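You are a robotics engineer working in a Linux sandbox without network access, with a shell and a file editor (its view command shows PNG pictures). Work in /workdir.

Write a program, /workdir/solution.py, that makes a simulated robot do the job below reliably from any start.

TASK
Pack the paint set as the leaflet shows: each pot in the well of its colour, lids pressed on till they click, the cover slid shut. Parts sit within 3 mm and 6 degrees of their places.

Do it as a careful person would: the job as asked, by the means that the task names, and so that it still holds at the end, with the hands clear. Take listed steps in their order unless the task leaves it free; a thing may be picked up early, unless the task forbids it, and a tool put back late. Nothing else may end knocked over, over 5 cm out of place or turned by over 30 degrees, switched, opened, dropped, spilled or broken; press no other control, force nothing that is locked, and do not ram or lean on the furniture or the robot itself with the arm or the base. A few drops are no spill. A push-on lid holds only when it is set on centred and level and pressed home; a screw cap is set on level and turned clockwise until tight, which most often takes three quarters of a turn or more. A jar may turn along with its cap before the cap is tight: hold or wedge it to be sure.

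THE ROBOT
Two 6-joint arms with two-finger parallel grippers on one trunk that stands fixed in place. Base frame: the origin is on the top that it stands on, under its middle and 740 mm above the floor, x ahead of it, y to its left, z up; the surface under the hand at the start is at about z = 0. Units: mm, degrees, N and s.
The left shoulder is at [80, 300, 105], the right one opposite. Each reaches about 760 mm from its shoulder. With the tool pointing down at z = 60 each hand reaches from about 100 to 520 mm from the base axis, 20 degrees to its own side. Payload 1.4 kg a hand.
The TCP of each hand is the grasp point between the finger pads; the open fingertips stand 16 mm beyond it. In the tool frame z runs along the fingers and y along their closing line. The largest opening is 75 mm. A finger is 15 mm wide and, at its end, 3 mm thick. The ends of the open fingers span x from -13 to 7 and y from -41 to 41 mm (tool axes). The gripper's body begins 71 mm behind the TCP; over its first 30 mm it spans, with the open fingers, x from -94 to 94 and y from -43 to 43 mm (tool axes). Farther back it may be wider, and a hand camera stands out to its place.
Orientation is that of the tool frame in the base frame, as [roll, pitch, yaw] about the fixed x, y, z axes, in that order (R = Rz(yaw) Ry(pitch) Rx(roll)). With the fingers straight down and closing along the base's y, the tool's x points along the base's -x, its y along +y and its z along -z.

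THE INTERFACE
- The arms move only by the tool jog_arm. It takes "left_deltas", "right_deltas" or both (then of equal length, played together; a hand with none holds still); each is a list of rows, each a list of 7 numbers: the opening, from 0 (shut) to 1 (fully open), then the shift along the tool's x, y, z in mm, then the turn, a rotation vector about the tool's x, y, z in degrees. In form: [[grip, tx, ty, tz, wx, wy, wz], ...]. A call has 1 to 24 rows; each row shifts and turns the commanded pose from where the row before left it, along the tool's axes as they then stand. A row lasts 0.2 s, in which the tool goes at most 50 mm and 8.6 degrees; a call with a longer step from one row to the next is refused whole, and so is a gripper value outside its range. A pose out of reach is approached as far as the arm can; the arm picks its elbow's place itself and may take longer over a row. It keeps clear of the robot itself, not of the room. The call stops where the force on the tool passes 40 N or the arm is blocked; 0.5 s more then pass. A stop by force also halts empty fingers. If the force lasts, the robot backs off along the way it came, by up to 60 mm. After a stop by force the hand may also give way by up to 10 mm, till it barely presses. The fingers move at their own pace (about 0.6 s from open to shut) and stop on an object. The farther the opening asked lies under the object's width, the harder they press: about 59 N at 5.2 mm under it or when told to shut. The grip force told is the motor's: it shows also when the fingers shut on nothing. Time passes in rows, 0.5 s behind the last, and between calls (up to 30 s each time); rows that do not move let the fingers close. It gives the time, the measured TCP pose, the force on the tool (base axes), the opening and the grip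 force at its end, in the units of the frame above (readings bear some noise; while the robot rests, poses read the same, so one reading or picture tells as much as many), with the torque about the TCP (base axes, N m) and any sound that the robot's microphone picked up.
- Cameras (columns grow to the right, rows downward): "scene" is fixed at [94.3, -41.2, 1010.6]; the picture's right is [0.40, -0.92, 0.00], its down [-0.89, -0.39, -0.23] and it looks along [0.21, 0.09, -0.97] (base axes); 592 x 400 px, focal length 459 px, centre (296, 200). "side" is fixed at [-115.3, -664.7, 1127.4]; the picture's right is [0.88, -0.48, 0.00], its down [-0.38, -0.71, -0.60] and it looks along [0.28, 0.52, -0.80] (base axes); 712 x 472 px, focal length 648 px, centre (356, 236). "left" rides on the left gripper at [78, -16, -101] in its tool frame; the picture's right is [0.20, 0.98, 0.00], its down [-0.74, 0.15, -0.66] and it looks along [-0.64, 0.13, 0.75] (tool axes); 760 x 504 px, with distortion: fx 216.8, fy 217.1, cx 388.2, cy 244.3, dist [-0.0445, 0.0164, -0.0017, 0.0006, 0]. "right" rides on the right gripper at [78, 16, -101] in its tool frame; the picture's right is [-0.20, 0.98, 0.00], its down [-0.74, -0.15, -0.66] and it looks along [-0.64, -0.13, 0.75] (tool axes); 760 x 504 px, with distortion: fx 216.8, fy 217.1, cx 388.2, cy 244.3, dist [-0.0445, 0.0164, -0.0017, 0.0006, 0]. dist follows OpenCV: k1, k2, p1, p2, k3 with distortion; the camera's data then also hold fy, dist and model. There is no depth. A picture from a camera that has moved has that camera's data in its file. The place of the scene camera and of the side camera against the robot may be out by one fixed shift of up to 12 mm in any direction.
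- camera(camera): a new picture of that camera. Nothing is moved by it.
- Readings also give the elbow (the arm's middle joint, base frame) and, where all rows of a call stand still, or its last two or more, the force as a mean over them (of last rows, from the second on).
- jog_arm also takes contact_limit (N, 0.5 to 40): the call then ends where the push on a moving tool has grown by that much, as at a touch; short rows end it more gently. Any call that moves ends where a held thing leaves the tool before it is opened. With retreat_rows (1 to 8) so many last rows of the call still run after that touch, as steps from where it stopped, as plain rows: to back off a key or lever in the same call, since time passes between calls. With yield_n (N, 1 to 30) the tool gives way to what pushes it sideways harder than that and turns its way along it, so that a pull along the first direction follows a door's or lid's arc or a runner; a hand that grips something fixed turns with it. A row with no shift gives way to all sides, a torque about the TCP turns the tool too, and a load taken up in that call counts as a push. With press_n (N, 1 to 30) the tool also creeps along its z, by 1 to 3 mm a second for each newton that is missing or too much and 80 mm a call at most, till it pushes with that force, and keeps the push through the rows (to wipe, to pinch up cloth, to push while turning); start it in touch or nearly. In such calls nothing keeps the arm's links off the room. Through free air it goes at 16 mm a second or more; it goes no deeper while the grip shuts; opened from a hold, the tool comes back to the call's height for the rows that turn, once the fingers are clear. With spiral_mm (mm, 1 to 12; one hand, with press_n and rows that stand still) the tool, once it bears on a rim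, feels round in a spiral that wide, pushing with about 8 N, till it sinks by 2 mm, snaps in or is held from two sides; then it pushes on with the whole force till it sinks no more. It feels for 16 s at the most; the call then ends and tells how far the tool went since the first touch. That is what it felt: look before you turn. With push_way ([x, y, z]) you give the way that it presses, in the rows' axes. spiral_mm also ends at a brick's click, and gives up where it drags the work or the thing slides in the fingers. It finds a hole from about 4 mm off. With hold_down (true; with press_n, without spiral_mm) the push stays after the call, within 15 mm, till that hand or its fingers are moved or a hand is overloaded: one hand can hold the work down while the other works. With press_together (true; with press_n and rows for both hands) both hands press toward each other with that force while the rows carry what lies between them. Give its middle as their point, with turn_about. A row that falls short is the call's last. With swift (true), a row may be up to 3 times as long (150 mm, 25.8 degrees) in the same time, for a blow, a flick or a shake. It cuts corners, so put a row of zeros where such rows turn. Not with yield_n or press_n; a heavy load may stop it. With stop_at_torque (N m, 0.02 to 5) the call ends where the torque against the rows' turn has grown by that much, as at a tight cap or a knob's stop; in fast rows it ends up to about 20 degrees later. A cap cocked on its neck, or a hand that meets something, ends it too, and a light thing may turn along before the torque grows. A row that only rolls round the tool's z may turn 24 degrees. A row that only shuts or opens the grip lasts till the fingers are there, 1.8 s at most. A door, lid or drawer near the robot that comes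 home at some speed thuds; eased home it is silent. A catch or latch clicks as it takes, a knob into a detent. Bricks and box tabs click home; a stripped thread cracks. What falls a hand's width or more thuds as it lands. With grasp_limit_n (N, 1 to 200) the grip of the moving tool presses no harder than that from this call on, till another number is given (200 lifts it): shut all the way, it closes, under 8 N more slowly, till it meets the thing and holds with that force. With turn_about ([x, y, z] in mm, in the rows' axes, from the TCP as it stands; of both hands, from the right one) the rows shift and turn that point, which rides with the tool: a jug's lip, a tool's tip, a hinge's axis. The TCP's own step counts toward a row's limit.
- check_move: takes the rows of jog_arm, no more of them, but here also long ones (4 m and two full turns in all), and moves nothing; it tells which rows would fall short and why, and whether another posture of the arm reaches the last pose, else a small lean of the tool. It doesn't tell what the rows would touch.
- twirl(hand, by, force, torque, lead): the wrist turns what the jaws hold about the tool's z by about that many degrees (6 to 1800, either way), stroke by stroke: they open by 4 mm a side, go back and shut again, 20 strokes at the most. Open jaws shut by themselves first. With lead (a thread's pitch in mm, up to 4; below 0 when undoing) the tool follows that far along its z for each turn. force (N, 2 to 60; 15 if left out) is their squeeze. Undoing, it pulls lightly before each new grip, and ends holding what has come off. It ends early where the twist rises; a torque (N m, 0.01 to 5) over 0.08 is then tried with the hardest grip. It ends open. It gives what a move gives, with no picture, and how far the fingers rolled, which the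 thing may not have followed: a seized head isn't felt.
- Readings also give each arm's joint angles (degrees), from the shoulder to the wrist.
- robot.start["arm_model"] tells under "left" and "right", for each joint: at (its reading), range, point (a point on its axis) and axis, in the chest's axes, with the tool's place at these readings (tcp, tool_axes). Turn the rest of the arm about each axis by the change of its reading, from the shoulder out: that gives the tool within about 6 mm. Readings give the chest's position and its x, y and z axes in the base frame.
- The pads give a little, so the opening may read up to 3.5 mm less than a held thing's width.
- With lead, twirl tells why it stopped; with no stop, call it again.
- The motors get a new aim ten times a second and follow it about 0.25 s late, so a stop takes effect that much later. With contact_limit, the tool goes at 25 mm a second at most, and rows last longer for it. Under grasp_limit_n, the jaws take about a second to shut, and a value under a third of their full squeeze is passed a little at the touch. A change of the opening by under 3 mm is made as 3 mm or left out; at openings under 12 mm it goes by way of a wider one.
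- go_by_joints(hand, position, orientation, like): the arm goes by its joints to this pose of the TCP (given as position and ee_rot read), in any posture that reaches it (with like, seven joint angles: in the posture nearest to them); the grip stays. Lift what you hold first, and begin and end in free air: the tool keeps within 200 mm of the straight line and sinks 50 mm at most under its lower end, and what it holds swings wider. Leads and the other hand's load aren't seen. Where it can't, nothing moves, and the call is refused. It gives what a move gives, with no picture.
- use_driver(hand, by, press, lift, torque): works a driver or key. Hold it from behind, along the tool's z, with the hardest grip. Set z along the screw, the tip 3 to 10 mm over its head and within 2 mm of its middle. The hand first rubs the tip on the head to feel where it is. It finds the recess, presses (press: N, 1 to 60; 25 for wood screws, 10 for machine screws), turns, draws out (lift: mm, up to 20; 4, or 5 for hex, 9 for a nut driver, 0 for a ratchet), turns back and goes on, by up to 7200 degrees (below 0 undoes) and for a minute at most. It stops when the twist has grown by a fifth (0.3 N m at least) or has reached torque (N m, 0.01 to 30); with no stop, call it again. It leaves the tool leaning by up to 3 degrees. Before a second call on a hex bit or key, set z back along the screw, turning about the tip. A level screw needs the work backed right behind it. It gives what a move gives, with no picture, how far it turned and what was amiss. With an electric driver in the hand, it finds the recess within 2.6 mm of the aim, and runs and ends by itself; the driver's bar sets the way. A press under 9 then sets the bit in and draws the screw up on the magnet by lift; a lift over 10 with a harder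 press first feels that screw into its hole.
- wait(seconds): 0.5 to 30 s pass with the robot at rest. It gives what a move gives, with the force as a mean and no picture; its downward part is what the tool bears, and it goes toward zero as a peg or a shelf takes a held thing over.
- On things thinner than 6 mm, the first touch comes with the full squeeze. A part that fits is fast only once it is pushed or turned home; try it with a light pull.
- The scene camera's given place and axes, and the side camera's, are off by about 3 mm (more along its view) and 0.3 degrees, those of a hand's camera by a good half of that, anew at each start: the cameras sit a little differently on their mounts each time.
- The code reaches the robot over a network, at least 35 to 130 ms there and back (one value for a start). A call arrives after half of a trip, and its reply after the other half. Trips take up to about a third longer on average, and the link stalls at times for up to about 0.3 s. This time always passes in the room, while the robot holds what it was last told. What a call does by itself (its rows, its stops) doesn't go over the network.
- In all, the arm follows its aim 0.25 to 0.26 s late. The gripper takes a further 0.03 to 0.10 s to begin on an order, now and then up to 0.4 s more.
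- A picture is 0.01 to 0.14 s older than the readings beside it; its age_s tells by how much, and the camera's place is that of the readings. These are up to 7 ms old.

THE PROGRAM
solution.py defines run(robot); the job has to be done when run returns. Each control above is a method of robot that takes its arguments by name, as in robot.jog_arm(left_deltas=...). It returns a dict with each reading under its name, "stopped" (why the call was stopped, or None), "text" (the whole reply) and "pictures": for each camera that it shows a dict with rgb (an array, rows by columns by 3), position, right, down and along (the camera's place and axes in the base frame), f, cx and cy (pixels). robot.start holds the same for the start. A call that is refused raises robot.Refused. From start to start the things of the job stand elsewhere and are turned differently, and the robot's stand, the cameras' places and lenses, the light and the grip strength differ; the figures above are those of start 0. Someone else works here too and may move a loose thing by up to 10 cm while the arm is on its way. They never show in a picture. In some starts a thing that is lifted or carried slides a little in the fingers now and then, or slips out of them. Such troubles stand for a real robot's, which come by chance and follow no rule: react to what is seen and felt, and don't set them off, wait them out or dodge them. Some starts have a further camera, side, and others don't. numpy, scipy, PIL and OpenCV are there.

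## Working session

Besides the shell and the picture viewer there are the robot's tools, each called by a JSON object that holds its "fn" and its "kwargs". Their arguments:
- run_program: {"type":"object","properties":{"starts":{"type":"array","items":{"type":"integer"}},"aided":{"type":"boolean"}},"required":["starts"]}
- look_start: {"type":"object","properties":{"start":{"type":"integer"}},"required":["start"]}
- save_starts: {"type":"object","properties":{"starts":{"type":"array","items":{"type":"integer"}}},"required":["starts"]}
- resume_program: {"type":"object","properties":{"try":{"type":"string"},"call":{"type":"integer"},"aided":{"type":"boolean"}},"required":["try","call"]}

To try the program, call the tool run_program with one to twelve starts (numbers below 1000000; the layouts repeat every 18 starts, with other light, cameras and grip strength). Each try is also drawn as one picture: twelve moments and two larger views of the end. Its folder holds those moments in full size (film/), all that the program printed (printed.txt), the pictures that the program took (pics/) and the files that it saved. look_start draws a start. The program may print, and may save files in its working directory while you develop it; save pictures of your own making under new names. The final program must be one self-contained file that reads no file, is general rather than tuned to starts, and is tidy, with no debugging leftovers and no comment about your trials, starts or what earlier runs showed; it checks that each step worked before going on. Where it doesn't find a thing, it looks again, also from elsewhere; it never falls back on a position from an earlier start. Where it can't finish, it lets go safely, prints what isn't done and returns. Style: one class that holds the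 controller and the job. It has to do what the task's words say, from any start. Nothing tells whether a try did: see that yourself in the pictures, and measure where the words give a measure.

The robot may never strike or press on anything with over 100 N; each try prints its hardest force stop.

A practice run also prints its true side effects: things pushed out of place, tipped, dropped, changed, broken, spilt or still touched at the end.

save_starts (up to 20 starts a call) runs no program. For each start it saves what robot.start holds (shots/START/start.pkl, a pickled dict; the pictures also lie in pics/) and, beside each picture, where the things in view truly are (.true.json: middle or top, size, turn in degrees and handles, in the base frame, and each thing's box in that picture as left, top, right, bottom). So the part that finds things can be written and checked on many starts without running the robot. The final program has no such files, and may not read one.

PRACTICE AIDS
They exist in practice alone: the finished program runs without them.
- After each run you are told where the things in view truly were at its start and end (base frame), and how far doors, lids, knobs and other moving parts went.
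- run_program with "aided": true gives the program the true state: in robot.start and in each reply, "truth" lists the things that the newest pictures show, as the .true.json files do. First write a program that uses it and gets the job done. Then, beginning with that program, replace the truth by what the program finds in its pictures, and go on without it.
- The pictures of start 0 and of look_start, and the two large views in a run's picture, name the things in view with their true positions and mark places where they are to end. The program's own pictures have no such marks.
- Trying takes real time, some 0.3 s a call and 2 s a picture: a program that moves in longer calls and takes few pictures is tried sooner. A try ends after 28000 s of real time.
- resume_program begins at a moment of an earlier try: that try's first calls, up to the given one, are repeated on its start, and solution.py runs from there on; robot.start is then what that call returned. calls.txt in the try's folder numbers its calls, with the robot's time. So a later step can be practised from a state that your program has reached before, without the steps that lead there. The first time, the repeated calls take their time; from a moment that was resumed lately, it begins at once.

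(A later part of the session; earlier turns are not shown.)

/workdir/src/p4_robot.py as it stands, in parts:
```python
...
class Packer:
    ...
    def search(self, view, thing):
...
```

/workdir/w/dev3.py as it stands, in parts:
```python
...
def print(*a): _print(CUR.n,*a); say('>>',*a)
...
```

```bash
cd /workdir/w; cat > nm.py <<'E'
import glob,re,sys,numpy as np
for f in sorted(sum([glob.glob(f'/workdir/runs/{a}*/dev.txt') for a in sys.argv[1:]],[])):
    parts=[]; fails=0; maxF=0
    for l in open(f):
        if '# mark' in l: parts.append([l.split('mark ')[1].strip(),0,0,0,0]); continue
        if not parts: continue
        p=parts[-1]
        if ' == ' in l: p[1]+=1
        if ' wiggle ' in l: p[2]+=1
        if ' push ' in l and ' N F' not in l: p[3]+=1
        m=re.search(r'\] (\d+) N F',l)
        if m: p[4]=max(p[4],int(m[1]))
        if 'FAIL' in l: fails+=1
        m=re.search(r'F \[([^\]]*)\]',l)
        if m: maxF=max(maxF,np.linalg.norm(eval(m[1])))
    print(f.split('/')[-2][-3:],'div',' '.join('%dw%dp'%(p[2],p[3]) for p in parts[:4]),'| pot',' '.join('%dw%dp'%(p[2],p[3]) for p in parts[4:8]),'| br',parts[8][3],'| lid',' '.join('%dp%dN'%(p[3],p[4]) for p in parts[9:13]),'| cov',parts[13][3],'| plans',sum(p[1] for p in parts),'fails',fails,'F %.0f'%maxF)
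E
python nm.py 042 043
```

```text
137 div 0w3p 0w3p 0w3p 2w3p | pot 0w1p 0w1p 0w1p 1w2p | br 1 | lid 2p19N 2p19N 2p15N 2p15N | cov 5 | plans 18 fails 0 F 21
140 div 2w3p 0w3p 0w3p 0w3p | pot 1w2p 0w3p 1w2p 0w1p | br 1 | lid 2p15N 2p15N 2p15N 2p15N | cov 5 | plans 14 fails 0 F 18
145 div 0w3p 1w3p 1w3p 2w3p | pot 0w1p 0w1p 1w2p 0w1p | br 1 | lid 2p19N 2p19N 2p19N 2p15N | cov 5 | plans 16 fails 1 F 21
147 div 0w3p 1w3p 1w3p 1w3p | pot 1w2p 1w2p 1w2p 0w1p | br 1 | lid 2p15N 2p19N 2p19N 2p15N | cov 5 | plans 17 fails 0 F 21
148 div 1w3p 0w3p 0w3p 0w3p | pot 0w1p 0w1p 0w1p 0w1p | br 1 | lid 14p19N 2p15N 2p15N 2p19N | cov 5 | plans 19 fails 0 F 20
149 div 1w3p 0w3p 1w3p 0w3p | pot 0w1p 0w1p 0w1p 0w1p | br 1 | lid 2p19N 2p19N 2p19N 8p15N | cov 5 | plans 17 fails 0 F 20
150 div 1w3p 1w3p 2w3p 0w3p | pot 1w2p 1w2p 0w1p 0w1p | br 1 | lid 2p15N 2p15N 2p15N 2p15N | cov 5 | plans 15 fails 2 F 19
151 div 0w3p 0w3p 0w3p 0w3p | pot 1w2p 0w3p 1w2p 0w1p | br 1 | lid 2p15N 2p15N 2p15N 2p15N | cov 5 | plans 14 fails 0 F 17
152 div 1w3p 0w3p 3w3p 1w3p | pot 0w1p 0w1p 1w2p 0w1p | br 3 | lid 2p19N 2p19N 2p15N 2p15N | cov 5 | plans 17 fails 0 F 20
153 div 1w3p 0w3p 1w3p 1w3p | pot 0w1p 2w5p 0w1p 0w1p | br 1 | lid 2p19N 2p19N 2p15N 2p19N | cov 5 | plans 15 fails 0 F 21
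154 div 0w3p 1w3p 0w3p 0w3p | pot 0w1p 1w2p 1w2p 1w2p | br 1 | lid 8p15N 2p19N 8p19N 2p19N | cov 5 | plans 15 fails 0 F 21
155 div 1w3p 0w3p 1w3p 1w3p | pot 0w1p 0w1p 0w1p 0w1p | br 2 | lid 2p19N 2p15N 2p15N 2p15N | cov 5 | plans 17 fails 0 F 21
156 div 1w3p 1w3p 2w3p 2w3p | pot 0w1p 0w1p 0w1p 0w1p | br 8 | lid 2p15N 2p15N 2p15N 2p15N | cov 5 | plans 16 fails 0 F 18
157 div 2w3p 1w3p 4w5p 1w3p | pot 0w1p 1w2p 0w1p 0w1p | br 1 | lid 2p19N 2p19N 2p15N 2p15N | cov 5 | plans 17 fails 0 F 22
158 div 1w3p 1w3p 0w3p 0w3p | pot 1w2p 1w2p 1w2p 1w2p | br 1 | lid 2p15N 2p15N 2p15N 2p15N | cov 5 | plans 17 fails 0 F 18
159 div 0w3p 1w3p 2w3p 1w3p | pot 0w1p 0w1p 1w2p 0w1p | br 2 | lid 2p19N 2p15N 2p19N 2p15N | cov 5 | plans 16 fails 0 F 19
160 div 0w3p 0w3p 0w3p 0w3p | pot 0w1p 0w3p 0w1p 0w1p | br 1 | lid 2p19N 8p19N 2p19N 2p19N | cov 5 | plans 16 fails 1 F 19
161 div 2w3p 1w3p 1w3p 2w3p | pot 0w1p 0w1p 0w1p 0w1p | br 1 | lid 2p19N 2p15N 2p15N 2p15N | cov 5 | plans 20 fails 0 F 20
162 div 1w3p 0w3p 1w3p 1w3p | pot 0w1p 2w3p 2w5p 0w1p | br 1 | lid 2p19N 2p15N 2p15N 2p19N | cov 5 | plans 15 fails 0 F 21
163 div 3w3p 1w3p 0w3p 0w3p | pot 1w2p 0w1p 1w2p 1w2p | br 2 | lid 2p19N 2p15N 2p19N 2p15N | cov 5 | plans 15 fails 0 F 21
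164 div 0w3p 1w3p 1w3p 0w3p | pot 0w1p 0w1p 0w1p 0w1p | br 1 | lid 2p15N 2p19N 2p19N 2p15N | cov 5 | plans 16 fails 0 F 23
165 div 1w3p 3w3p 2w3p 1w3p | pot 1w2p 0w1p 1w2p 0w1p | br 1 | lid 2p15N 2p19N 2p15N 2p15N | cov 5 | plans 16 fails 0 F 20
166 div 1w3p 1w3p 0w3p 0w3p | pot 0w1p 0w1p 0w1p 0w1p | br 1 | lid 2p19N 5p19N 2p19N 2p15N | cov 5 | plans 17 fails 0 F 20
167 div 0w3p 0w3p 0w3p 1w3p | pot 0w1p 0w1p 0w1p 0w1p | br 1 | lid 2p19N 2p15N 8p15N 2p15N | cov 5 | plans 17 fails 0 F 20
```

```bash
cd /workdir/w; cat > ld1.py <<'E'
import glob,re,sys,numpy as np
rows=[]
for f in sorted(sum([glob.glob(f'/workdir/runs/{a}*/dev.txt') for a in sys.argv[1:]],[])):
    cur=None
    for l in open(f):
        if ' == ' in l:
            cur=None
            if ' == lid' in l and 'goal None' in l:
                m=re.search(r'lid of the (\w+) pot (\w+) lean (-?\d+) hold (\d+)',l); cur=[f.split('/')[-2][-3:],*m.groups(),[]]; rows.append(cur)
        elif cur:
            m=re.search(r'(push|watch) \[([^\]]*)\](.*)',l)
            if m: cur[-1].append((m[1] if ' N F' not in l else 'press',np.array(m[2].split(),float),m[3]))
            if 'snap' in l: cur[-1].append(('snap',None,''))
A=[]
for r in rows:
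    s=r[-1]; tr=[]
    for i in range(1,len(s)-2):
        if s[i][0]=='push' and abs(s[i][1][4])>10 and s[i-1][0]=='watch' and s[i+1][0]=='push':
            j=i+2; pressed=s[j][0] in('press','snap')
            while j<len(s) and s[j][0]=='press': j+=1
            ok=j<len(s) and s[j][0]=='snap'; sg=np.sign(s[i][1][4]); a,b=s[i][1],s[i+1][1]
            tr.append((a[0]*sg,a[1],a[2],b[0]*sg,b[1],b[2],b[4]*sg,pressed,ok,sg))
    if tr: A.append((r[:5],tr))
T=np.array([t[0] for _,t in A]); print(len(A),'first try ok',T[:,8].mean().round(2)); np.set_printoptions(precision=1,suppress=True)
for k,n in enumerate('x1 y1 z1 x2 y2 z2 tilt2'.split()): print(n,np.percentile(T[T[:,8]>0,k],[0,5,50,95,100]))
for sg in (1,-1): print('sign',sg,(T[:,9]==sg).sum(),T[T[:,9]==sg,8].mean())
for r,tr in A:
    if not tr[0][8]: print(*r,'sg%d'%tr[0][9],' || '.join('%.1f %.1f %.1f > %.1f %.1f %.1f %s'%(*t[:6],'OK' if t[8] else 'pressed' if t[7] else '-') for t in tr))
E
python ld1.py 038 039 040 041 042 043
```

```text
234 first try ok 0.9
x1 [0.4 2.5 3.5 4.8 5.5]
y1 [-2.1 -1.   0.1  1.6  2.1]
z1 [ 3.8  4.3  5.5  8.2 11.1]
x2 [-2.8 -2.2 -1.4 -0.5  0.4]
y2 [-1.7 -1.1  0.   1.1  1.5]
z2 [-0.8  0.   1.5  2.8  3.8]
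tilt2 [-0.4 -0.1  0.3  0.8  1.3]
sign 1 112 0.9464285714285714
sign -1 122 0.860655737704918
110 yellow right 30 0 sg1 5.3 -0.3 6.8 > 2.4 0.3 5.4 pressed || 2.5 -0.8 2.5 > -4.9 -1.0 7.8 - || 2.4 -0.5 1.7 > -0.5 0.2 3.6 -
111 yellow right 24 0 sg-1 3.5 0.4 5.0 > -1.5 -0.6 6.6 - || 3.8 0.0 6.0 > -2.0 -1.1 7.2 - || 4.0 -0.5 4.8 > -2.0 -0.6 1.3 OK
112 red left 30 0 sg1 3.5 0.1 9.2 > -0.1 -0.5 13.2 - || 5.0 0.5 10.6 > -4.8 -0.6 9.1 - || 4.9 -0.2 10.2 > -0.6 -0.3 14.8 -
113 green right 24 0 sg-1 3.1 0.8 6.5 > -0.2 -1.4 6.9 - || 3.6 -0.3 5.2 > -0.5 -0.5 1.8 OK
120 blue right 12 0 sg-1 5.1 -0.5 5.4 > -2.5 -1.4 6.9 - || 3.3 -0.7 4.9 > -5.5 -2.4 6.6 - || 3.5 -0.3 4.5 > -1.2 -0.2 0.7 OK
130 red left 30 0 sg1 3.6 -0.3 6.0 > -1.1 -0.3 9.1 - || 3.3 -1.4 6.9 > -1.7 -0.7 3.8 OK
130 yellow left 18 0 sg-1 3.8 0.0 5.1 > -2.2 -3.1 5.3 - || 4.7 -0.3 5.2 > -4.6 -2.9 5.9 - || 3.8 -0.5 4.8 > -1.4 -0.2 0.3 OK
131 green left 24 0 sg-1 3.1 -0.2 5.7 > -5.7 2.9 7.4 - || 3.1 0.6 5.7 > -5.7 2.7 7.9 - || 4.4 -0.6 5.1 > -1.4 -0.1 1.7 OK
135 red left 12 0 sg-1 4.3 -0.4 5.3 > -2.4 1.3 5.9 - || 3.6 -0.3 4.7 > -1.8 0.6 0.8 OK
136 red right 30 0 sg1 4.3 0.2 6.8 > 1.9 -0.0 7.7 - || 2.8 0.0 6.8 > -1.1 -0.2 2.5 OK
136 yellow right 12 0 sg-1 4.2 0.8 6.5 > -3.8 -2.4 7.0 - || 4.0 0.5 6.0 > -5.9 -1.7 6.7 - || 4.7 0.3 6.2 > -1.8 0.3 6.9 -
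139 yellow left 12 0 sg-1 4.3 0.9 5.9 > -1.1 -1.4 5.3 - || 3.3 0.7 5.5 > -2.2 0.4 -0.2 OK
139 green right 18 0 sg-1 3.1 -0.5 4.6 > -1.6 1.0 5.4 - || 2.3 -1.3 4.4 > -6.2 1.3 5.7 - || 2.9 -0.1 4.4 > -2.2 -0.7 -0.1 OK
141 red left 18 0 sg-1 4.6 -0.4 6.1 > -2.1 -1.3 6.2 - || 4.2 -0.7 6.7 > -3.5 -0.8 6.3 - || 4.3 0.2 5.1 > -1.3 0.0 0.6 OK
146 green right 30 0 sg1 4.9 0.2 6.4 > 1.9 0.5 5.3 pressed || 2.6 -0.6 1.7 > -0.3 0.4 -1.5 pressed || 2.0 -1.3 2.8 > -0.7 -0.5 -2.0 pressed
148 red left 30 0 sg1 3.5 -1.4 10.6 > -0.5 -0.2 14.7 -
148 red left 18 0 sg-1 4.0 -0.8 3.8 > -4.0 -2.8 4.7 - || 4.0 0.5 4.7 > -5.1 -2.7 5.8 - || 4.0 0.8 6.1 > -2.8 -1.7 5.2 -
149 blue right 12 0 sg-1 3.3 -1.8 5.9 > -1.5 -0.7 6.6 - || 3.5 0.2 5.2 > -1.7 -1.9 7.1 - || 4.2 -0.3 5.3 > -1.9 0.1 1.6 OK
154 red right 18 0 sg-1 4.8 1.8 5.8 > -3.8 -2.3 6.8 - || 3.6 0.2 4.7 > -5.7 -2.3 6.7 - || 3.7 0.1 5.0 > -1.1 0.1 1.9 OK
154 green right 12 0 sg-1 3.5 1.3 6.1 > -4.3 -2.7 6.8 - || 4.1 1.4 6.0 > -6.0 -2.2 7.0 - || 3.3 1.2 5.9 > -2.0 0.3 0.7 OK
160 yellow right 6 0 sg-1 3.3 -0.3 5.7 > -3.8 -1.6 5.5 - || 3.3 0.4 5.1 > -3.8 -1.4 5.2 - || 3.5 0.5 5.2 > -2.2 0.5 -0.4 OK
166 yellow left 18 0 sg-1 4.4 0.2 4.7 > -0.6 -2.9 5.6 - || 4.6 -0.4 4.2 > -1.0 -0.7 0.2 OK
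167 green right 24 0 sg-1 4.3 -0.9 5.4 > -1.6 -1.5 6.9 - || 3.9 -1.5 6.3 > -3.7 -2.1 6.9 - || 4.0 -1.5 6.1 > -1.9 -0.3 1.2 OK
```

```bash
cd /workdir && ls && wc -l src/*.py && ls runs | tail -5 && grep -n "def press_lid" -A95 src/p4*.py
```

```text
pics
runs
shots
solution.py
src
start0
w
    9 src/p0_head.py
  195 src/p1_geom.py
  246 src/p2_shapes.py
  238 src/p3_vision.py
 1003 src/p4_robot.py
 1691 total
043_start163
043_start164
043_start165
043_start166
043_start167
837:    def press_lid(self, arm, way):
838-        """Hooks the tilted lid's low edge behind the pot's neck, lays it level and presses till it clicks."""
839-        _, tilted, home = way
840-        tilt = six_of(inv(home) @ tilted)[4]
841-        place = lambda x, z, share: home @ at(x * np.sign(tilt), 0, z) @ turn(1, share * tilt)
842-        self.clicked = False
843-        for lift in (1.5, 3, 0):
844-            self.bring(arm, place(4, 19, 1))
845-            if abs(self.miss(arm, home)[1]) > 1.6:
846-                self.bring(arm, place(4, 17, 1))
847-            self.push(arm, place(4, 3, 1))
848-            z = self.miss(arm, home)[2]
849-            self.push(arm, place(4, z + lift, 1), place(-5, z + lift - 1, 1), place(-3, z - 4, 0.6), place(0, z - 8, 0))
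850-            if self.miss(arm, home)[2] < np.clip(z - 1, 3.5, 6.5):
851-                for newtons in (5, 10, 15, 19, 23, 27):
852-                    if not self.clicked:
853-                        self.press(arm, home, newtons)
854-            if self.clicked:
855-                return True
856-            self.push(arm, raised(home, 22), pace=8)
857-        return False
858-
859-    def in_grooves(self, arm):
860-        """Whether the hand has the cover with its nose under the lips of the case."""
861-        out, aside, up = self.miss(arm, arm.load.ways[0, -1])[:3]
862-        return arm.load.kind == "cover" and -20 < out < 142 and abs(aside) < 15 and up < 6
863-
864-    def watch_cover(self, arm):
865-        """Measures the case and the cover, and tells whether the cover leaves enough of the case in sight for that."""
866-        view = self.look(arm)
867-        seen = self.seek(view, self.case, 8)
868-        self.watch_load(view, moved(self.case.pose, self.shape(self.case).solids))
869-        return seen
870-
871-    def slide_cover(self, arm, way):
872-        """Hooks the rolled cover's nose between the rails, lays it level and leads it under the lips."""
873-        home = way[-1]
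874-        place = lambda x, y, z, dip, roll=0: home @ at(x, y, z) @ turn(1, -dip) @ turn(0, -roll)
875-        for side in (1, -1, 1, -1, 1):
876-            self.bring(arm, place(SLIDE, -4 * side, 14, -1, 5 * side))
877-            self.push(arm, place(SLIDE, -4 * side, 4, -1, 5 * side), place(SLIDE, 5 * side, 4, -1, 5 * side),
878-                      place(SLIDE, 4 * side, -1, 0), place(SLIDE, 2 * side, -1, 1))
879-            self.watch(arm)
880-            if self.miss(arm, home)[2] < 3.5:
881-                self.push(arm, place(SLIDE - 3, side, -1.5, 1), place(148, 0, -1.5, 1), place(120, 0, -1, 0.3), pace=6)
882-                self.watch_cover(arm)
883-                if self.in_grooves(arm):
884-                    return self.shut_cover(arm, home)
885-                self.push(arm, place(SLIDE + 5, 0, 0, 0), pace=8)
886-        return False
887-
888-    def shut_cover(self, arm, home):
889-        """Pushes the cover home with the fingers loosely round its knob, so that it cannot bind."""
890-        self.loosen(arm)
891-        arm.in_hand = arm.taken = arm.slid = arm.in_hand @ at((self.opening(arm) - arm.load.widths[arm.hold]) / 2, 0, -3)
892-        self.push(arm, home @ at(self.miss(arm, home)[0]))
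893-        for out in (50, -6, -9, -12, -15):
894-            self.push(arm, home @ at(out), pace=7)
895-            if self.watch_cover(arm) and out < 0 and self.miss(arm, home)[0] < 1.5:
896-                return True
897-        return False
898-
899-    def insert(self, arm):
900-        part, way = arm.load, self.approach(arm)
901-        steps = {"divider": self.fit_divider, "pot": self.seat_pot, "brush": self.lay_brush,
902-                 "lid": self.press_lid, "cover": self.slide_cover}
903-        if not steps[part.kind](arm, way):
904-            raise RuntimeError(f"the {part.name} does not go into its place")
905-        self.release(arm, way[-1])
906-
907-    def carry_out(self, plan):
908-        """Picks a thing up and brings it to the plan's goal on the table, or else home."""
909-        if plan.value <= 0:
910-            self.lost = True
911-            raise RuntimeError(f"no arm can bring the {plan.thing.name} to its place")
912-        ready = plan.arm.calibrated
913-        self.engage(plan.arm)
914-        self.failures.append(plan)
915-        if ready and self.pick(plan):
916-            if plan.goal is None:
917-                self.insert(plan.arm)
918-            else:
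919-                self.set_down(plan.arm, plan.goal)
920-        self.failures.pop()
921-
922-    def recover(self):
923-        """Gets the working arm clear after a step has failed, and leaves what it holds on the table."""
924-        arm = self.working
925-        if arm is None:
926-            return
927-        if arm.load and arm.load.kind == "cover" and self.in_grooves(arm):
928-            self.release(arm, inv(self.case.pose) @ self.tool(arm) @ arm.in_hand)
929-        if arm.load and not self.holds(arm):
930-            arm.load, self.lost = None, True
931-        tool = self.tool(arm)
932-        rise = np.clip(100 - tool[2, 3], 5, 70)
```

```bash
cd /workdir && cat src/p0_head.py src/p1_geom.py src/p2_shapes.py
```

```text
"""Packs the paint set: dividers, pots, brush, lids and cover, in the leaflet's order."""
from types import SimpleNamespace as Record

import cv2
import numpy as np
from scipy.ndimage import binary_dilation, median_filter
from scipy.optimize import least_squares
from scipy.spatial import ConvexHull
from scipy.spatial.transform import Rotation


# ---------------------------------------------------------------- rigid motions

def turn(axis, degrees):
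    """Rotation about axis 0, 1 or 2 as a 4 x 4 pose; an array of angles gives an array of poses."""
    angle = np.radians(degrees)
    i, j = (axis + 1) % 3, (axis + 2) % 3
    pose = np.tile(np.eye(4), np.shape(angle) + (1, 1))
    pose[..., i, i] = pose[..., j, j] = np.cos(angle)
    pose[..., j, i] = np.sin(angle)
    pose[..., i, j] = -np.sin(angle)
    return pose


def at(x=0.0, y=0.0, z=0.0, yaw=0.0):
    """Level pose, or poses, at a place."""
    x, y, z, yaw = np.broadcast_arrays(x, y, z, yaw)
    pose = turn(2, yaw)
    pose[..., :3, 3] = np.stack([x, y, z], -1)
    return pose


def motion(six):
    """Pose, or poses, from a shift in mm and a rotation vector in degrees."""
    six = np.asarray(six, float)
    pose = at(six[..., 0], six[..., 1], six[..., 2])
    pose[..., :3, :3] = Rotation.from_rotvec(six[..., 3:], degrees=True).as_matrix()
    return pose


def six_of(pose):
    return np.concatenate([pose[..., :3, 3], Rotation.from_matrix(pose[..., :3, :3]).as_rotvec(degrees=True)], -1)


def inv(pose):
    return np.linalg.inv(pose)


def apply(pose, points):
    return np.asarray(points, float) @ np.swapaxes(pose[..., :3, :3], -1, -2) + pose[..., None, :3, 3]


def raised(pose, height):
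    return at(z=height) @ pose


def spread_of(*sigmas):
    """Covariance of a pose from its uncertainty along and about three axes."""
    return np.diag(np.square(np.array(sigmas, float)))


def spread_at(pose, spread):
    """The same uncertainty, told for a frame that is fixed at pose in the first one."""
    rates = six_of(inv(pose) @ motion(np.eye(6) * 0.01) @ pose).T / 0.01
    return rates @ spread @ rates.T


def yaw_of(pose):
    return np.degrees(np.arctan2(pose[..., 1, 0], pose[..., 0, 0]))


def tilt_of(pose):
    return np.degrees(np.arccos(np.clip(pose[..., 2, 2], -1, 1)))


def levelled(pose, z=0.0):
    return at(pose[0, 3], pose[1, 3], z, yaw_of(pose))


def gap(a, b):
    """Horizontal distance between poses."""
    return np.linalg.norm(a[..., :2, 3] - b[..., :2, 3], axis=-1)


def wrap(degrees):
    return (degrees + 180) % 360 - 180


def grid(*axes):
    return np.stack([g.ravel() for g in np.meshgrid(*axes, indexing="ij")], -1).astype(float)


# ---------------------------------------------------------------- arm kinematics

DOWN = np.diag([-1.0, 1.0, -1.0, 1.0])


def hold_at(x, y, z, heading, lean):
    """Tool pose that has its pads on a point; the camera looks along heading and the fingers lean that way."""
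    return at(x, y, z, heading) @ DOWN @ turn(1, -np.asarray(lean, float)) @ at(z=-10)


def read_pose(reply, name):
    pose = at(*reply[name + "_position"])
    pose[:3, :3] = Rotation.from_euler("xyz", reply[name + "_ee_rot"], degrees=True).as_matrix()
    return pose


def arm_links(start, name):
    """Link lengths and joint ranges of an arm: a swivel, three hinges, a wrist swing and a roll."""
    model, chest, used = start["arm_model"][name], np.array(start["chest position"]), [0, 1, 3, 4, 5, 6]
    points, axes = np.array(model["point"])[used] + chest, np.array(model["axis"])[used]
    tool = at(*(model["tcp"] + chest))
    tool[:3, :3] = Rotation.from_matrix(np.transpose(model["tool_axes"])).as_matrix()
    wrist = points[5] + axes[5] * ((points[4] - points[5]) @ axes[5])
    links = Record(base=points[0, :2], shoulder=(np.linalg.norm(points[1, :2] - points[0, :2]), points[1, 2]),
                   upper=np.linalg.norm(points[2] - points[1]), fore=np.linalg.norm(points[3] - points[2]),
                   drop=np.linalg.norm(wrist - points[3]), crank=apply(inv(tool), [wrist])[0])
    angles = joint_angles(links, tool)
    sense = np.sign([axes[0, 2], *axes[1:4, 1], axes[4, 0], axes[5, 2]])
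    travel = np.array(model["range"])[used] - np.array(model["at"])[used, None]
    links.limits = np.sort(angles[:, None] + sense[:, None] * travel, axis=1)
    return links


def joint_frames(links, angles):
    """Poses of the shoulder, elbow, forearm's end, wrist and tool."""
    a = np.moveaxis(np.asarray(angles, float), -1, 0)
    shoulder = at(*links.base, 0, a[0]) @ at(links.shoulder[0], 0, links.shoulder[1]) @ turn(1, a[1])
    elbow = shoulder @ at(links.upper) @ turn(1, a[2])
    end = elbow @ at(links.fore) @ turn(1, a[3])
    wrist = end @ at(z=-links.drop) @ turn(0, a[4])
    return shoulder, elbow, end, wrist, wrist @ turn(2, a[5]) @ DOWN @ at(*-links.crank)


def tool_pose(links, angles):
    return joint_frames(links, angles)[-1]


def joint_angles(links, pose):
    """Elbow-up joint angles in degrees for tool poses; NaN beyond the arm's length."""
    wrist = pose[..., :3, :3] @ links.crank + pose[..., :3, 3]
    dx, dy = wrist[..., 0] - links.base[0], wrist[..., 1] - links.base[1]
    swivel = np.arctan2(dy, dx)
    m = turn(2, -np.degrees(swivel)) @ pose @ DOWN
    pitch = np.arctan2(m[..., 0, 2], m[..., 2, 2])
    swing = np.arcsin(np.clip(-m[..., 1, 2], -1, 1))
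    roll = np.arctan2(m[..., 1, 0], m[..., 1, 1])
    out = np.hypot(dx, dy) + links.drop * np.sin(pitch) - links.shoulder[0]
    up = wrist[..., 2] + links.drop * np.cos(pitch) - links.shoulder[1]
    cosine = (out ** 2 + up ** 2 - links.upper ** 2 - links.fore ** 2) / (2 * links.upper * links.fore)
    elbow = np.where(np.abs(cosine) < 1, np.arccos(np.clip(cosine, -1, 1)), np.nan)
    lift = -np.arctan2(up, out) - np.arctan2(links.fore * np.sin(elbow), links.upper + links.fore * np.cos(elbow))
    return np.degrees(np.stack([swivel, lift, elbow, pitch - lift - elbow, swing, roll], -1))


def room(links, angles):
    """Degrees left to the nearest joint limit, with a stretched elbow counted as one; negative when out of reach."""
    left = np.minimum(angles - links.limits[:, 0], links.limits[:, 1] - angles).min(-1)
    return np.nan_to_num(np.minimum(left, 0.6 * (angles[..., 2] - 12)), nan=-99)


def body_gap(links, angles):
    """Roughly how far the hand stays from where the robot stops short of its own upper arm, base plate, pole and other arm."""
    shoulder, _, end, _, tool = joint_frames(links, angles)
    balls = np.array([(80, 20, -139, 20), (46, 13, -94, 17), (-9, 28, -13, 16), (-9, -28, -13, 16),
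                      (-22, 43, -80, 28), (-22, -43, -80, 28), (-75, 0, -127, 62), (-46, 0, -247, 46)])
    centres = apply(tool, balls[:, :3] * (1, -np.sign(links.base[1]), 1))
    beside = apply(inv(shoulder), centres)
    x, y, z = np.moveaxis(centres, -1, 0)
    gaps = [np.linalg.norm(beside - np.clip(beside, 0, (links.upper, 0, 0)), axis=-1) - 50,
            np.max([np.abs(x - links.base[0]) - 40, np.abs(y - links.base[1]) - 100, z - 38], 0),
            np.hypot(x - 37 + 0.35 * z, y) - 29, np.maximum(np.hypot(x, y) - 51, z - 31),
            np.hypot(x - links.base[0], y + links.base[1]) - 75]
    return np.minimum((np.min(gaps, 0) - balls[:, 3]).min(-1), gap(end, at(*links.base * (1, -1))) - 140)


def bearing(links, pose):
    """Direction in degrees from an arm's base to a pose."""
    return np.degrees(np.arctan2(pose[..., 1, 3] - links.base[1], pose[..., 0, 3] - links.base[0]))


def arc(links, start, goal, share, height, dip, swing):
    """Tool poses on a way round the arm's base that rises, draws in and swings forward; a level load stays level."""
    ends = np.array([start, goal])
    swivel = bearing(links, ends)
    heading = np.degrees(np.arctan2(-ends[:, 0, 1], ends[:, 1, 1]))
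    rest = inv(at(*ends[:, :3, 3].T, heading)) @ ends
    values = np.column_stack([swivel, np.linalg.norm(ends[:, :2, 3] - links.base, axis=1), ends[:, 2, 3],
                              wrap(heading - swivel)])
    swivel, radius, z, heading = (values[0] + np.outer(share, values[1] - values[0])).T
    bulge = np.minimum(1, 1.6 * np.sin(np.pi * share))
    radius = radius - bulge * np.clip(radius - 190, 0, dip)
    swivel = swivel - bulge * np.clip(swivel, -swing, swing)
    poses = at(*links.base, 0, swivel) @ at(radius, 0, z + bulge * height, heading)
    return poses @ rest[0] @ motion(np.outer(share, six_of(inv(rest[0]) @ rest[1])))


def sag(angles):
    """Degrees by which the links bend under their weight, unseen by the motors."""
    lift, fore, pitch = np.moveaxis(np.radians(np.cumsum(angles[..., 1:4], -1)), -1, 0)
    zero = np.zeros_like(lift)
    return np.stack([zero, np.cos(lift) + 0.25 * np.cos(fore) - 0.3 * np.sin(pitch),
                     0.25 * np.cos(fore) - 0.3 * np.sin(pitch), -0.7 * np.sin(pitch), zero, zero], -1)


# ---------------------------------------------------------------- shapes

TABLE, WHITE, DARK, WOOD, BROWN, ORANGE, RED, YELLOW, GREEN, BLUE, PURPLE, OTHER, UNSEEN, AROUND = range(14)
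PAINTS = {"red": RED, "yellow": YELLOW, "green": GREEN, "blue": BLUE}
FLOOR, WELL_FLOOR, LEDGE, SHELF, RIM = 10.0, 4.0, 29.0, 44.0, 53.0
WELL_X, WELL_Y = (-64.5, -21.5, 21.5, 64.5), 20.0
SLOT_X, SLOT_Y = (-43.0, 0.0, 43.0), -16.0
BRUSH_Y = -37.0


def solid(corners, colour=DARK):
    """Convex body; a face is a row of outward normal and offset."""
    corners = np.asarray(corners, float)
    return Record(corners=corners, faces=np.unique(ConvexHull(corners).equations.round(6), axis=0), colour=colour)


def box(xs, ys, zs, colour=WOOD):
    return solid(grid(xs, ys, zs), colour)


def circle(radius, z, count=14):
    return apply(turn(2, np.arange(count) * 360 / count), [[radius, 0, z]])[:, 0]


def lathed(colour, *outline):
    """Round body about z, from pairs of radius and height."""
    return solid(np.vstack([circle(radius, z) for radius, z in outline]), colour)


def drum(radius, low, high, colour):
    return lathed(colour, (radius, low), (radius, high))


def moved(pose, solids):
    back = inv(pose)
    return [Record(corners=apply(pose, s.corners), faces=s.faces @ back, colour=s.colour) for s in solids]


def line(*corners, step=4.0):
    """Edge samples along a polyline: rows of a point, the stretch it stands for, and a radius (0 for a sharp edge)."""
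    rows = []
    for a, b in zip(np.array(corners[:-1], float), np.array(corners[1:], float)):
        length = np.linalg.norm(b - a)
        count = max(2, round(length / step))
        rows += [[*(a + (b - a) * (k + 0.5) / count), *(b - a) / count, 0.0] for k in range(count)]
    return np.array(rows)


def ring(radius, z, count=36):
    points = circle(radius, z, count)
    return np.column_stack([points, np.cross([0, 0, 2 * np.pi / count], points), np.zeros(count)])


def flanks(radius, low, high, step=2.5):
    """Samples of the two outlines of a cylinder about z, which depend on where it is seen from."""
    rows = line((0, 0, low), (0, 0, high), step=step)
    return np.vstack([rows + np.eye(7)[6] * side * radius for side in (-1, 1)])


def moved_edges(pose, edges):
    return np.column_stack([apply(pose, edges[:, :3]), edges[:, 3:6] @ pose[:3, :3].T, edges[:, 6]])


def shape_of(solids, edges, colour, period):
    """A model: period is the turn in degrees after which it looks the same, 0 for a round thing."""
    corners = np.vstack([s.corners for s in solids])
    return Record(solids=solids, edges=np.vstack(edges), colour=colour, period=period,
                  low=corners.min(0), high=corners.max(0))


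def laid(shape, height, middle=0.0):
    """A round shape on its side: its axis runs along x at a height."""
    pose = at(-middle, 0, height) @ turn(1, 90)
    return shape_of(moved(pose, shape.solids), [moved_edges(pose, shape.edges)], shape.colour, 360)


def case_shape():
    """The case: x points to its open end and y to the side of the wells."""
    solids = [box((-88, 88), (-58, 58), (0, FLOOR)), box((-95, -88), (-65, 65), (0, RIM)),
              box((88, 95), (-62, 62), (0, SHELF))]
    edges = [line((66, -65, RIM), (-95, -65, RIM), (-95, 65, RIM), (66, 65, RIM), (66, 57.8, RIM), (-87.8, 57.8, RIM),
                  (-87.8, -57.8, RIM), (66, -57.8, RIM), (66, -65, RIM)),
             line((66, -57.8, SHELF), (87.85, -57.8, SHELF), (87.85, 57.8, SHELF), (66, 57.8, SHELF)),
             line((95, -60, SHELF), (95, 60, SHELF)),
             line((-95, -65, 0), (95, -65, 0), (95, 65, 0), (-95, 65, 0), (-95, -65, 0), step=8)]
    for s in (-1, 1):
        solids += [box((-95, 66), (s * 58, s * 65), (0, RIM)), box((66, 95), (s * 58, s * 62), (0, SHELF)),
                   box((66, 95), (s * 62, s * 65), (0, 49)), box((-88, 88), (s * 55, s * 58), (0, LEDGE)),
                   box((s * 85, s * 88), (-58, 58), (0, LEDGE))]
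        edges += [line((68, s * y, 49.1), (95, s * y, 49.1)) for y in (62.1, 65)]
        edges += [line((s * 95, y, 2), (s * 95, y, SHELF), step=7) for y in (-65, 65)]
        for z in (FLOOR, LEDGE):
            edges += [line((x - 17, s * 54.9, z), (x + 17, s * 54.9, z), step=6) for x in WELL_X]
            edges += [line((s * 84.9, a, z), (s * 84.9, b, z), step=6) for a, b in ((-50, -20), (-12, 50))]
        for side in (-2.3, 2.3):
            edges += [line((x + side, s * 54.9, 12), (x + side, s * 54.9, 27)) for x in SLOT_X]
            edges += [line((s * 84.9, SLOT_Y + side, 12), (s * 84.9, SLOT_Y + side, 27))]
    for x, colour in zip(WELL_X, PAINTS.values()):
        solids += moved(at(x, WELL_Y), [drum(15, FLOOR - 1, FLOOR + 0.1, colour)])
        edges += [moved_edges(at(x, WELL_Y), ring(15.7, FLOOR, 24))]
    return shape_of(solids, edges, WOOD, 360)


def divider_shape(half, notches, colour):
    """A strip along x; a notch in its top is given by its middle and its half width."""
    stops = [-half] + [x + s * wide for x, wide in notches for s in (-1, 1)] + [half]
    solids = [box(span, (-2, 2), (0, 11 if k % 2 else 22), colour) for k, span in enumerate(zip(stops, stops[1:]))]
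    edges = [line((s * half, y, 2), (s * half, y, 22), step=2) for s in (-1, 1) for y in (-2.1, 2.1)]
    for a, b in zip(stops[::2], stops[1::2]):
        edges += [line((a, y, 22), (b, y, 22), step=3) for y in (-2.15, 2.15)]
        edges += [line((x, -1.5, 22), (x, 1.5, 22), step=0.7) for x in (a, b)]
    return shape_of(solids, edges, colour, 180 if len(notches) > 1 else 360)


def rack_shape():
    """The plate that holds the dividers; its origin lies under the long one."""
    outline = line((-97, -116, 10), (97, -116, 10), (97, 12, 10), (-97, 12, 10), (-97, -116, 10), step=5)
    return shape_of([box((-97, 97), (-116, 12), (0, 10), BROWN)], [outline], BROWN, 360)


def pot_shape(colour):
    solids = [drum(14.8, 0, 24.2, colour), drum(13.9, 24.2, 30.6, WHITE), drum(12.3, 30.6, 31.4, colour)]
    edges = [ring(14.6, 0.5), ring(13.85, 24.25), ring(12.25, 31.4), flanks(14.7, 3, 22, 3.5)]
    return shape_of(solids, edges, colour, 0)


def lid_shape():
    return shape_of([drum(16, 0, 10, WHITE)], [ring(16.05, 0), ring(16.05, 10, 48), flanks(16, 1, 9)], WHITE, 0)


def brush_shape():
    """The brush lies along x with its bristles ahead."""
    solids = [lathed(PURPLE, (4.2, -76), (6, -73), (6, 30)), drum(5.7, 30, 52, OTHER),
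              lathed(WOOD, (5.7, 52), (6, 60), (2.2, 76))]
    edges = [flanks(6, -72, 50, 3), ring(4.2, -76, 20), ring(6, 30, 20), ring(5.8, 52.1, 20), ring(2.2, 76, 10)]
    return laid(shape_of(solids, edges, PURPLE, 0), 6)


def cover_shape():
    solids = [box((-93, 93), (-61, 61), (0, 3.8)), box((-6.2, 6.2), (-20, 20), (3.8, 19))]
    canopy = [(-50 + 31 * np.cos(a), 11 + 24 * np.sin(a), z) for a in np.linspace(0, np.pi, 7) for z in (3, 3.9)]
    solids += [solid(apply(at(yaw=yaw), canopy), RED) for yaw in (0, 180)]
    edges = [line(*[(x * a, y * b, z) for a, b in ((1, 1), (-1, 1), (-1, -1), (1, -1), (1, 1))], step=3)
             for x, y, z in ((93, 61, 3.8), (93, 61, 0), (6.4, 20.1, 19))]
    return shape_of(solids, edges, WOOD, 180)


def leaflet_shape():
    """The leaflet leans back from its foot, which runs along y."""
    corners = [(0, -212, 0), (0, 212, 0), (140, 212, 264), (140, -212, 264)]
    board = solid(corners + [(x + 3, y, z) for x, y, z in corners], WHITE)
    prop = solid(np.array(corners + [(200, -212, 0), (200, 212, 0)]) * (1, 0.9, 1), OTHER)
    return shape_of([board, *moved(at(2), [prop])], [line(*corners, corners[0], step=6)], WHITE, 360)


def bench_solids():
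    """What stands round the rack, in its frame: the brush rest, the side table, and the other kit with its leaflet."""
    return [box((-124, -96), (-301, -203), (0, 4), OTHER), box((-124, -96), (-301, -290), (0, 21), OTHER),
            box((-124, -96), (-214, -203), (0, 21), OTHER), box((-500, 500), (-1400, -772), (0, 150), OTHER),
            box((-125, 110), (125, 460), (0, 36), OTHER), box((-125, 110), (450, 900), (0, 125), OTHER),
            *moved(at(190, 310), leaflet_shape().solids)]


def stand_solids(bases):
    """The camera pole and the feet of the arms."""
    solids = [drum(48, 0, 70, OTHER), solid(np.vstack([circle(27, 60), circle(27, 600) - (180, 0, 0)]), OTHER)]
    for base in bases:
        solids += moved(at(*base), [box((-37, 37), (-101, 101), (0, 4), OTHER), drum(42, 0, 110, OTHER)])
    return solids


def arm_solids(frames):
    """Ample hulls of an arm's upper arm, forearm and hand."""
    shoulder, elbow, end, _, tool = frames
    knob = grid((-48, 48), (-48, 48), (-48, 48))
    hand = np.vstack([grid((-95, 105), (-60, 60), (-60, -140)), grid((-15, 10), (-45, 45), [16])])
    return [solid(np.vstack([apply(a, knob), apply(b, points)]), OTHER)
            for a, b, points in ((shoulder, elbow, knob), (elbow, end, knob), (end, tool, hand))]


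def finger_shape(width):
    """The two fingers in the tool frame at an opening."""
    solids, edges = [], []
    for s in (-1, 1):
        y = s * width / 2
        solids += [solid([(x, y + s * thick, z) for z, xs, most in ((16, (-7, 7), 2.5), (-57, (-56, 7), 22))
                          for x in xs for thick in (0, most)])]
        edges += [line((8, y + s * 1.2, 12), (6.4, y + s * 9.8, -22), step=2),
                  line((-9.5, y, 12), (-31.5, y, -22), step=2)]
    return shape_of(solids, edges, DARK, 360)


def hand_balls(links, width):
    """Centres in the tool frame and radii of balls that fill the fingers, palm, camera and wrist, at openings."""
    balls = [(x, s * thick / 2, z, thick / 2, s / 2)
             for z, back, thick in ((15, -6, 2.5), (8, -11, 3.5), (0, -17, 5), (-10, -23, 7), (-22, -30, 10), (-38, -38, 17))
             for x in np.linspace(back, 7 - thick / 2, 3) for s in (-1, 1)]
    balls += [(x, y, -80, 24, 0) for x in (-70, -40, -10) for y in (-38, 0, 38)]
    camera = ((45, 0, -115, 24), (82, 16, -115, 27), (100, 2, -96, 13), (98, 32, -96, 13))
    balls += [(x, -np.sign(links.base[1]) * y, z, radius, 0) for x, y, z, radius in camera]
    balls = np.array(balls + [(-44, 0, z, 46, 0) for z in (-125, -165, -205, -245)])
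    return balls[:, :3] + np.multiply.outer(width, np.outer(balls[:, 4], (0, 1, 0))), balls[:, 3]


def block_of(shape, pose):
    """A block a little larger than a shape at a pose."""
    return moved(pose, [box(*zip(shape.low - 3, shape.high + (3, 3, 0)))])[0]


def footprint(shape):
    """Points that fill a shape's outline just above the table."""
    return grid(*[np.linspace(a, b, int((b - a) / 35) + 2) for a, b in zip(shape.low[:2], shape.high[:2])], [3])


def joined(shape, parts):
    """A shape together with other shapes at poses in its frame."""
    solids = shape.solids + [s for other, pose in parts for s in moved(pose, other.solids)]
    edges = [shape.edges] + [moved_edges(pose, other.edges) for other, pose in parts]
    return shape_of(solids, edges, shape.colour, shape.period)


def entry_depths(eye, rays, solids, shrink=0.0):
    """For each solid and ray, how many ray lengths from the eye the ray enters it; infinity where it misses."""
    depths = np.full((len(solids) + 1, len(rays)), np.inf)
    for row, body in zip(depths, solids):
        rate = rays @ body.faces[:, :3].T + 1e-12
        crossing = -(body.faces @ [*eye, 1] + shrink) / rate
        enter, leave = np.where(rate < 0, crossing, 0).max(1), np.where(rate > 0, crossing, np.inf).min(1)
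        row[enter < leave] = enter[enter < leave]
    return depths


def hidden(eye, points, solids):
    return entry_depths(eye, points - eye, solids, 0.3).min(0) < 1


def clearance(points, solids, within=40.0):
    """Distance of points from the nearest solid, negative inside; capped at within."""
    flat = points.reshape(-1, 3)
    least = np.full(len(flat), within)
    for body in solids:
        near = np.flatnonzero(((flat > body.corners.min(0) - within) & (flat < body.corners.max(0) + within)).all(1))
        least[near] = np.minimum(least[near], (flat[near] @ body.faces[:, :3].T + body.faces[:, 3]).max(1))
    return least.reshape(points.shape[:-1])
```

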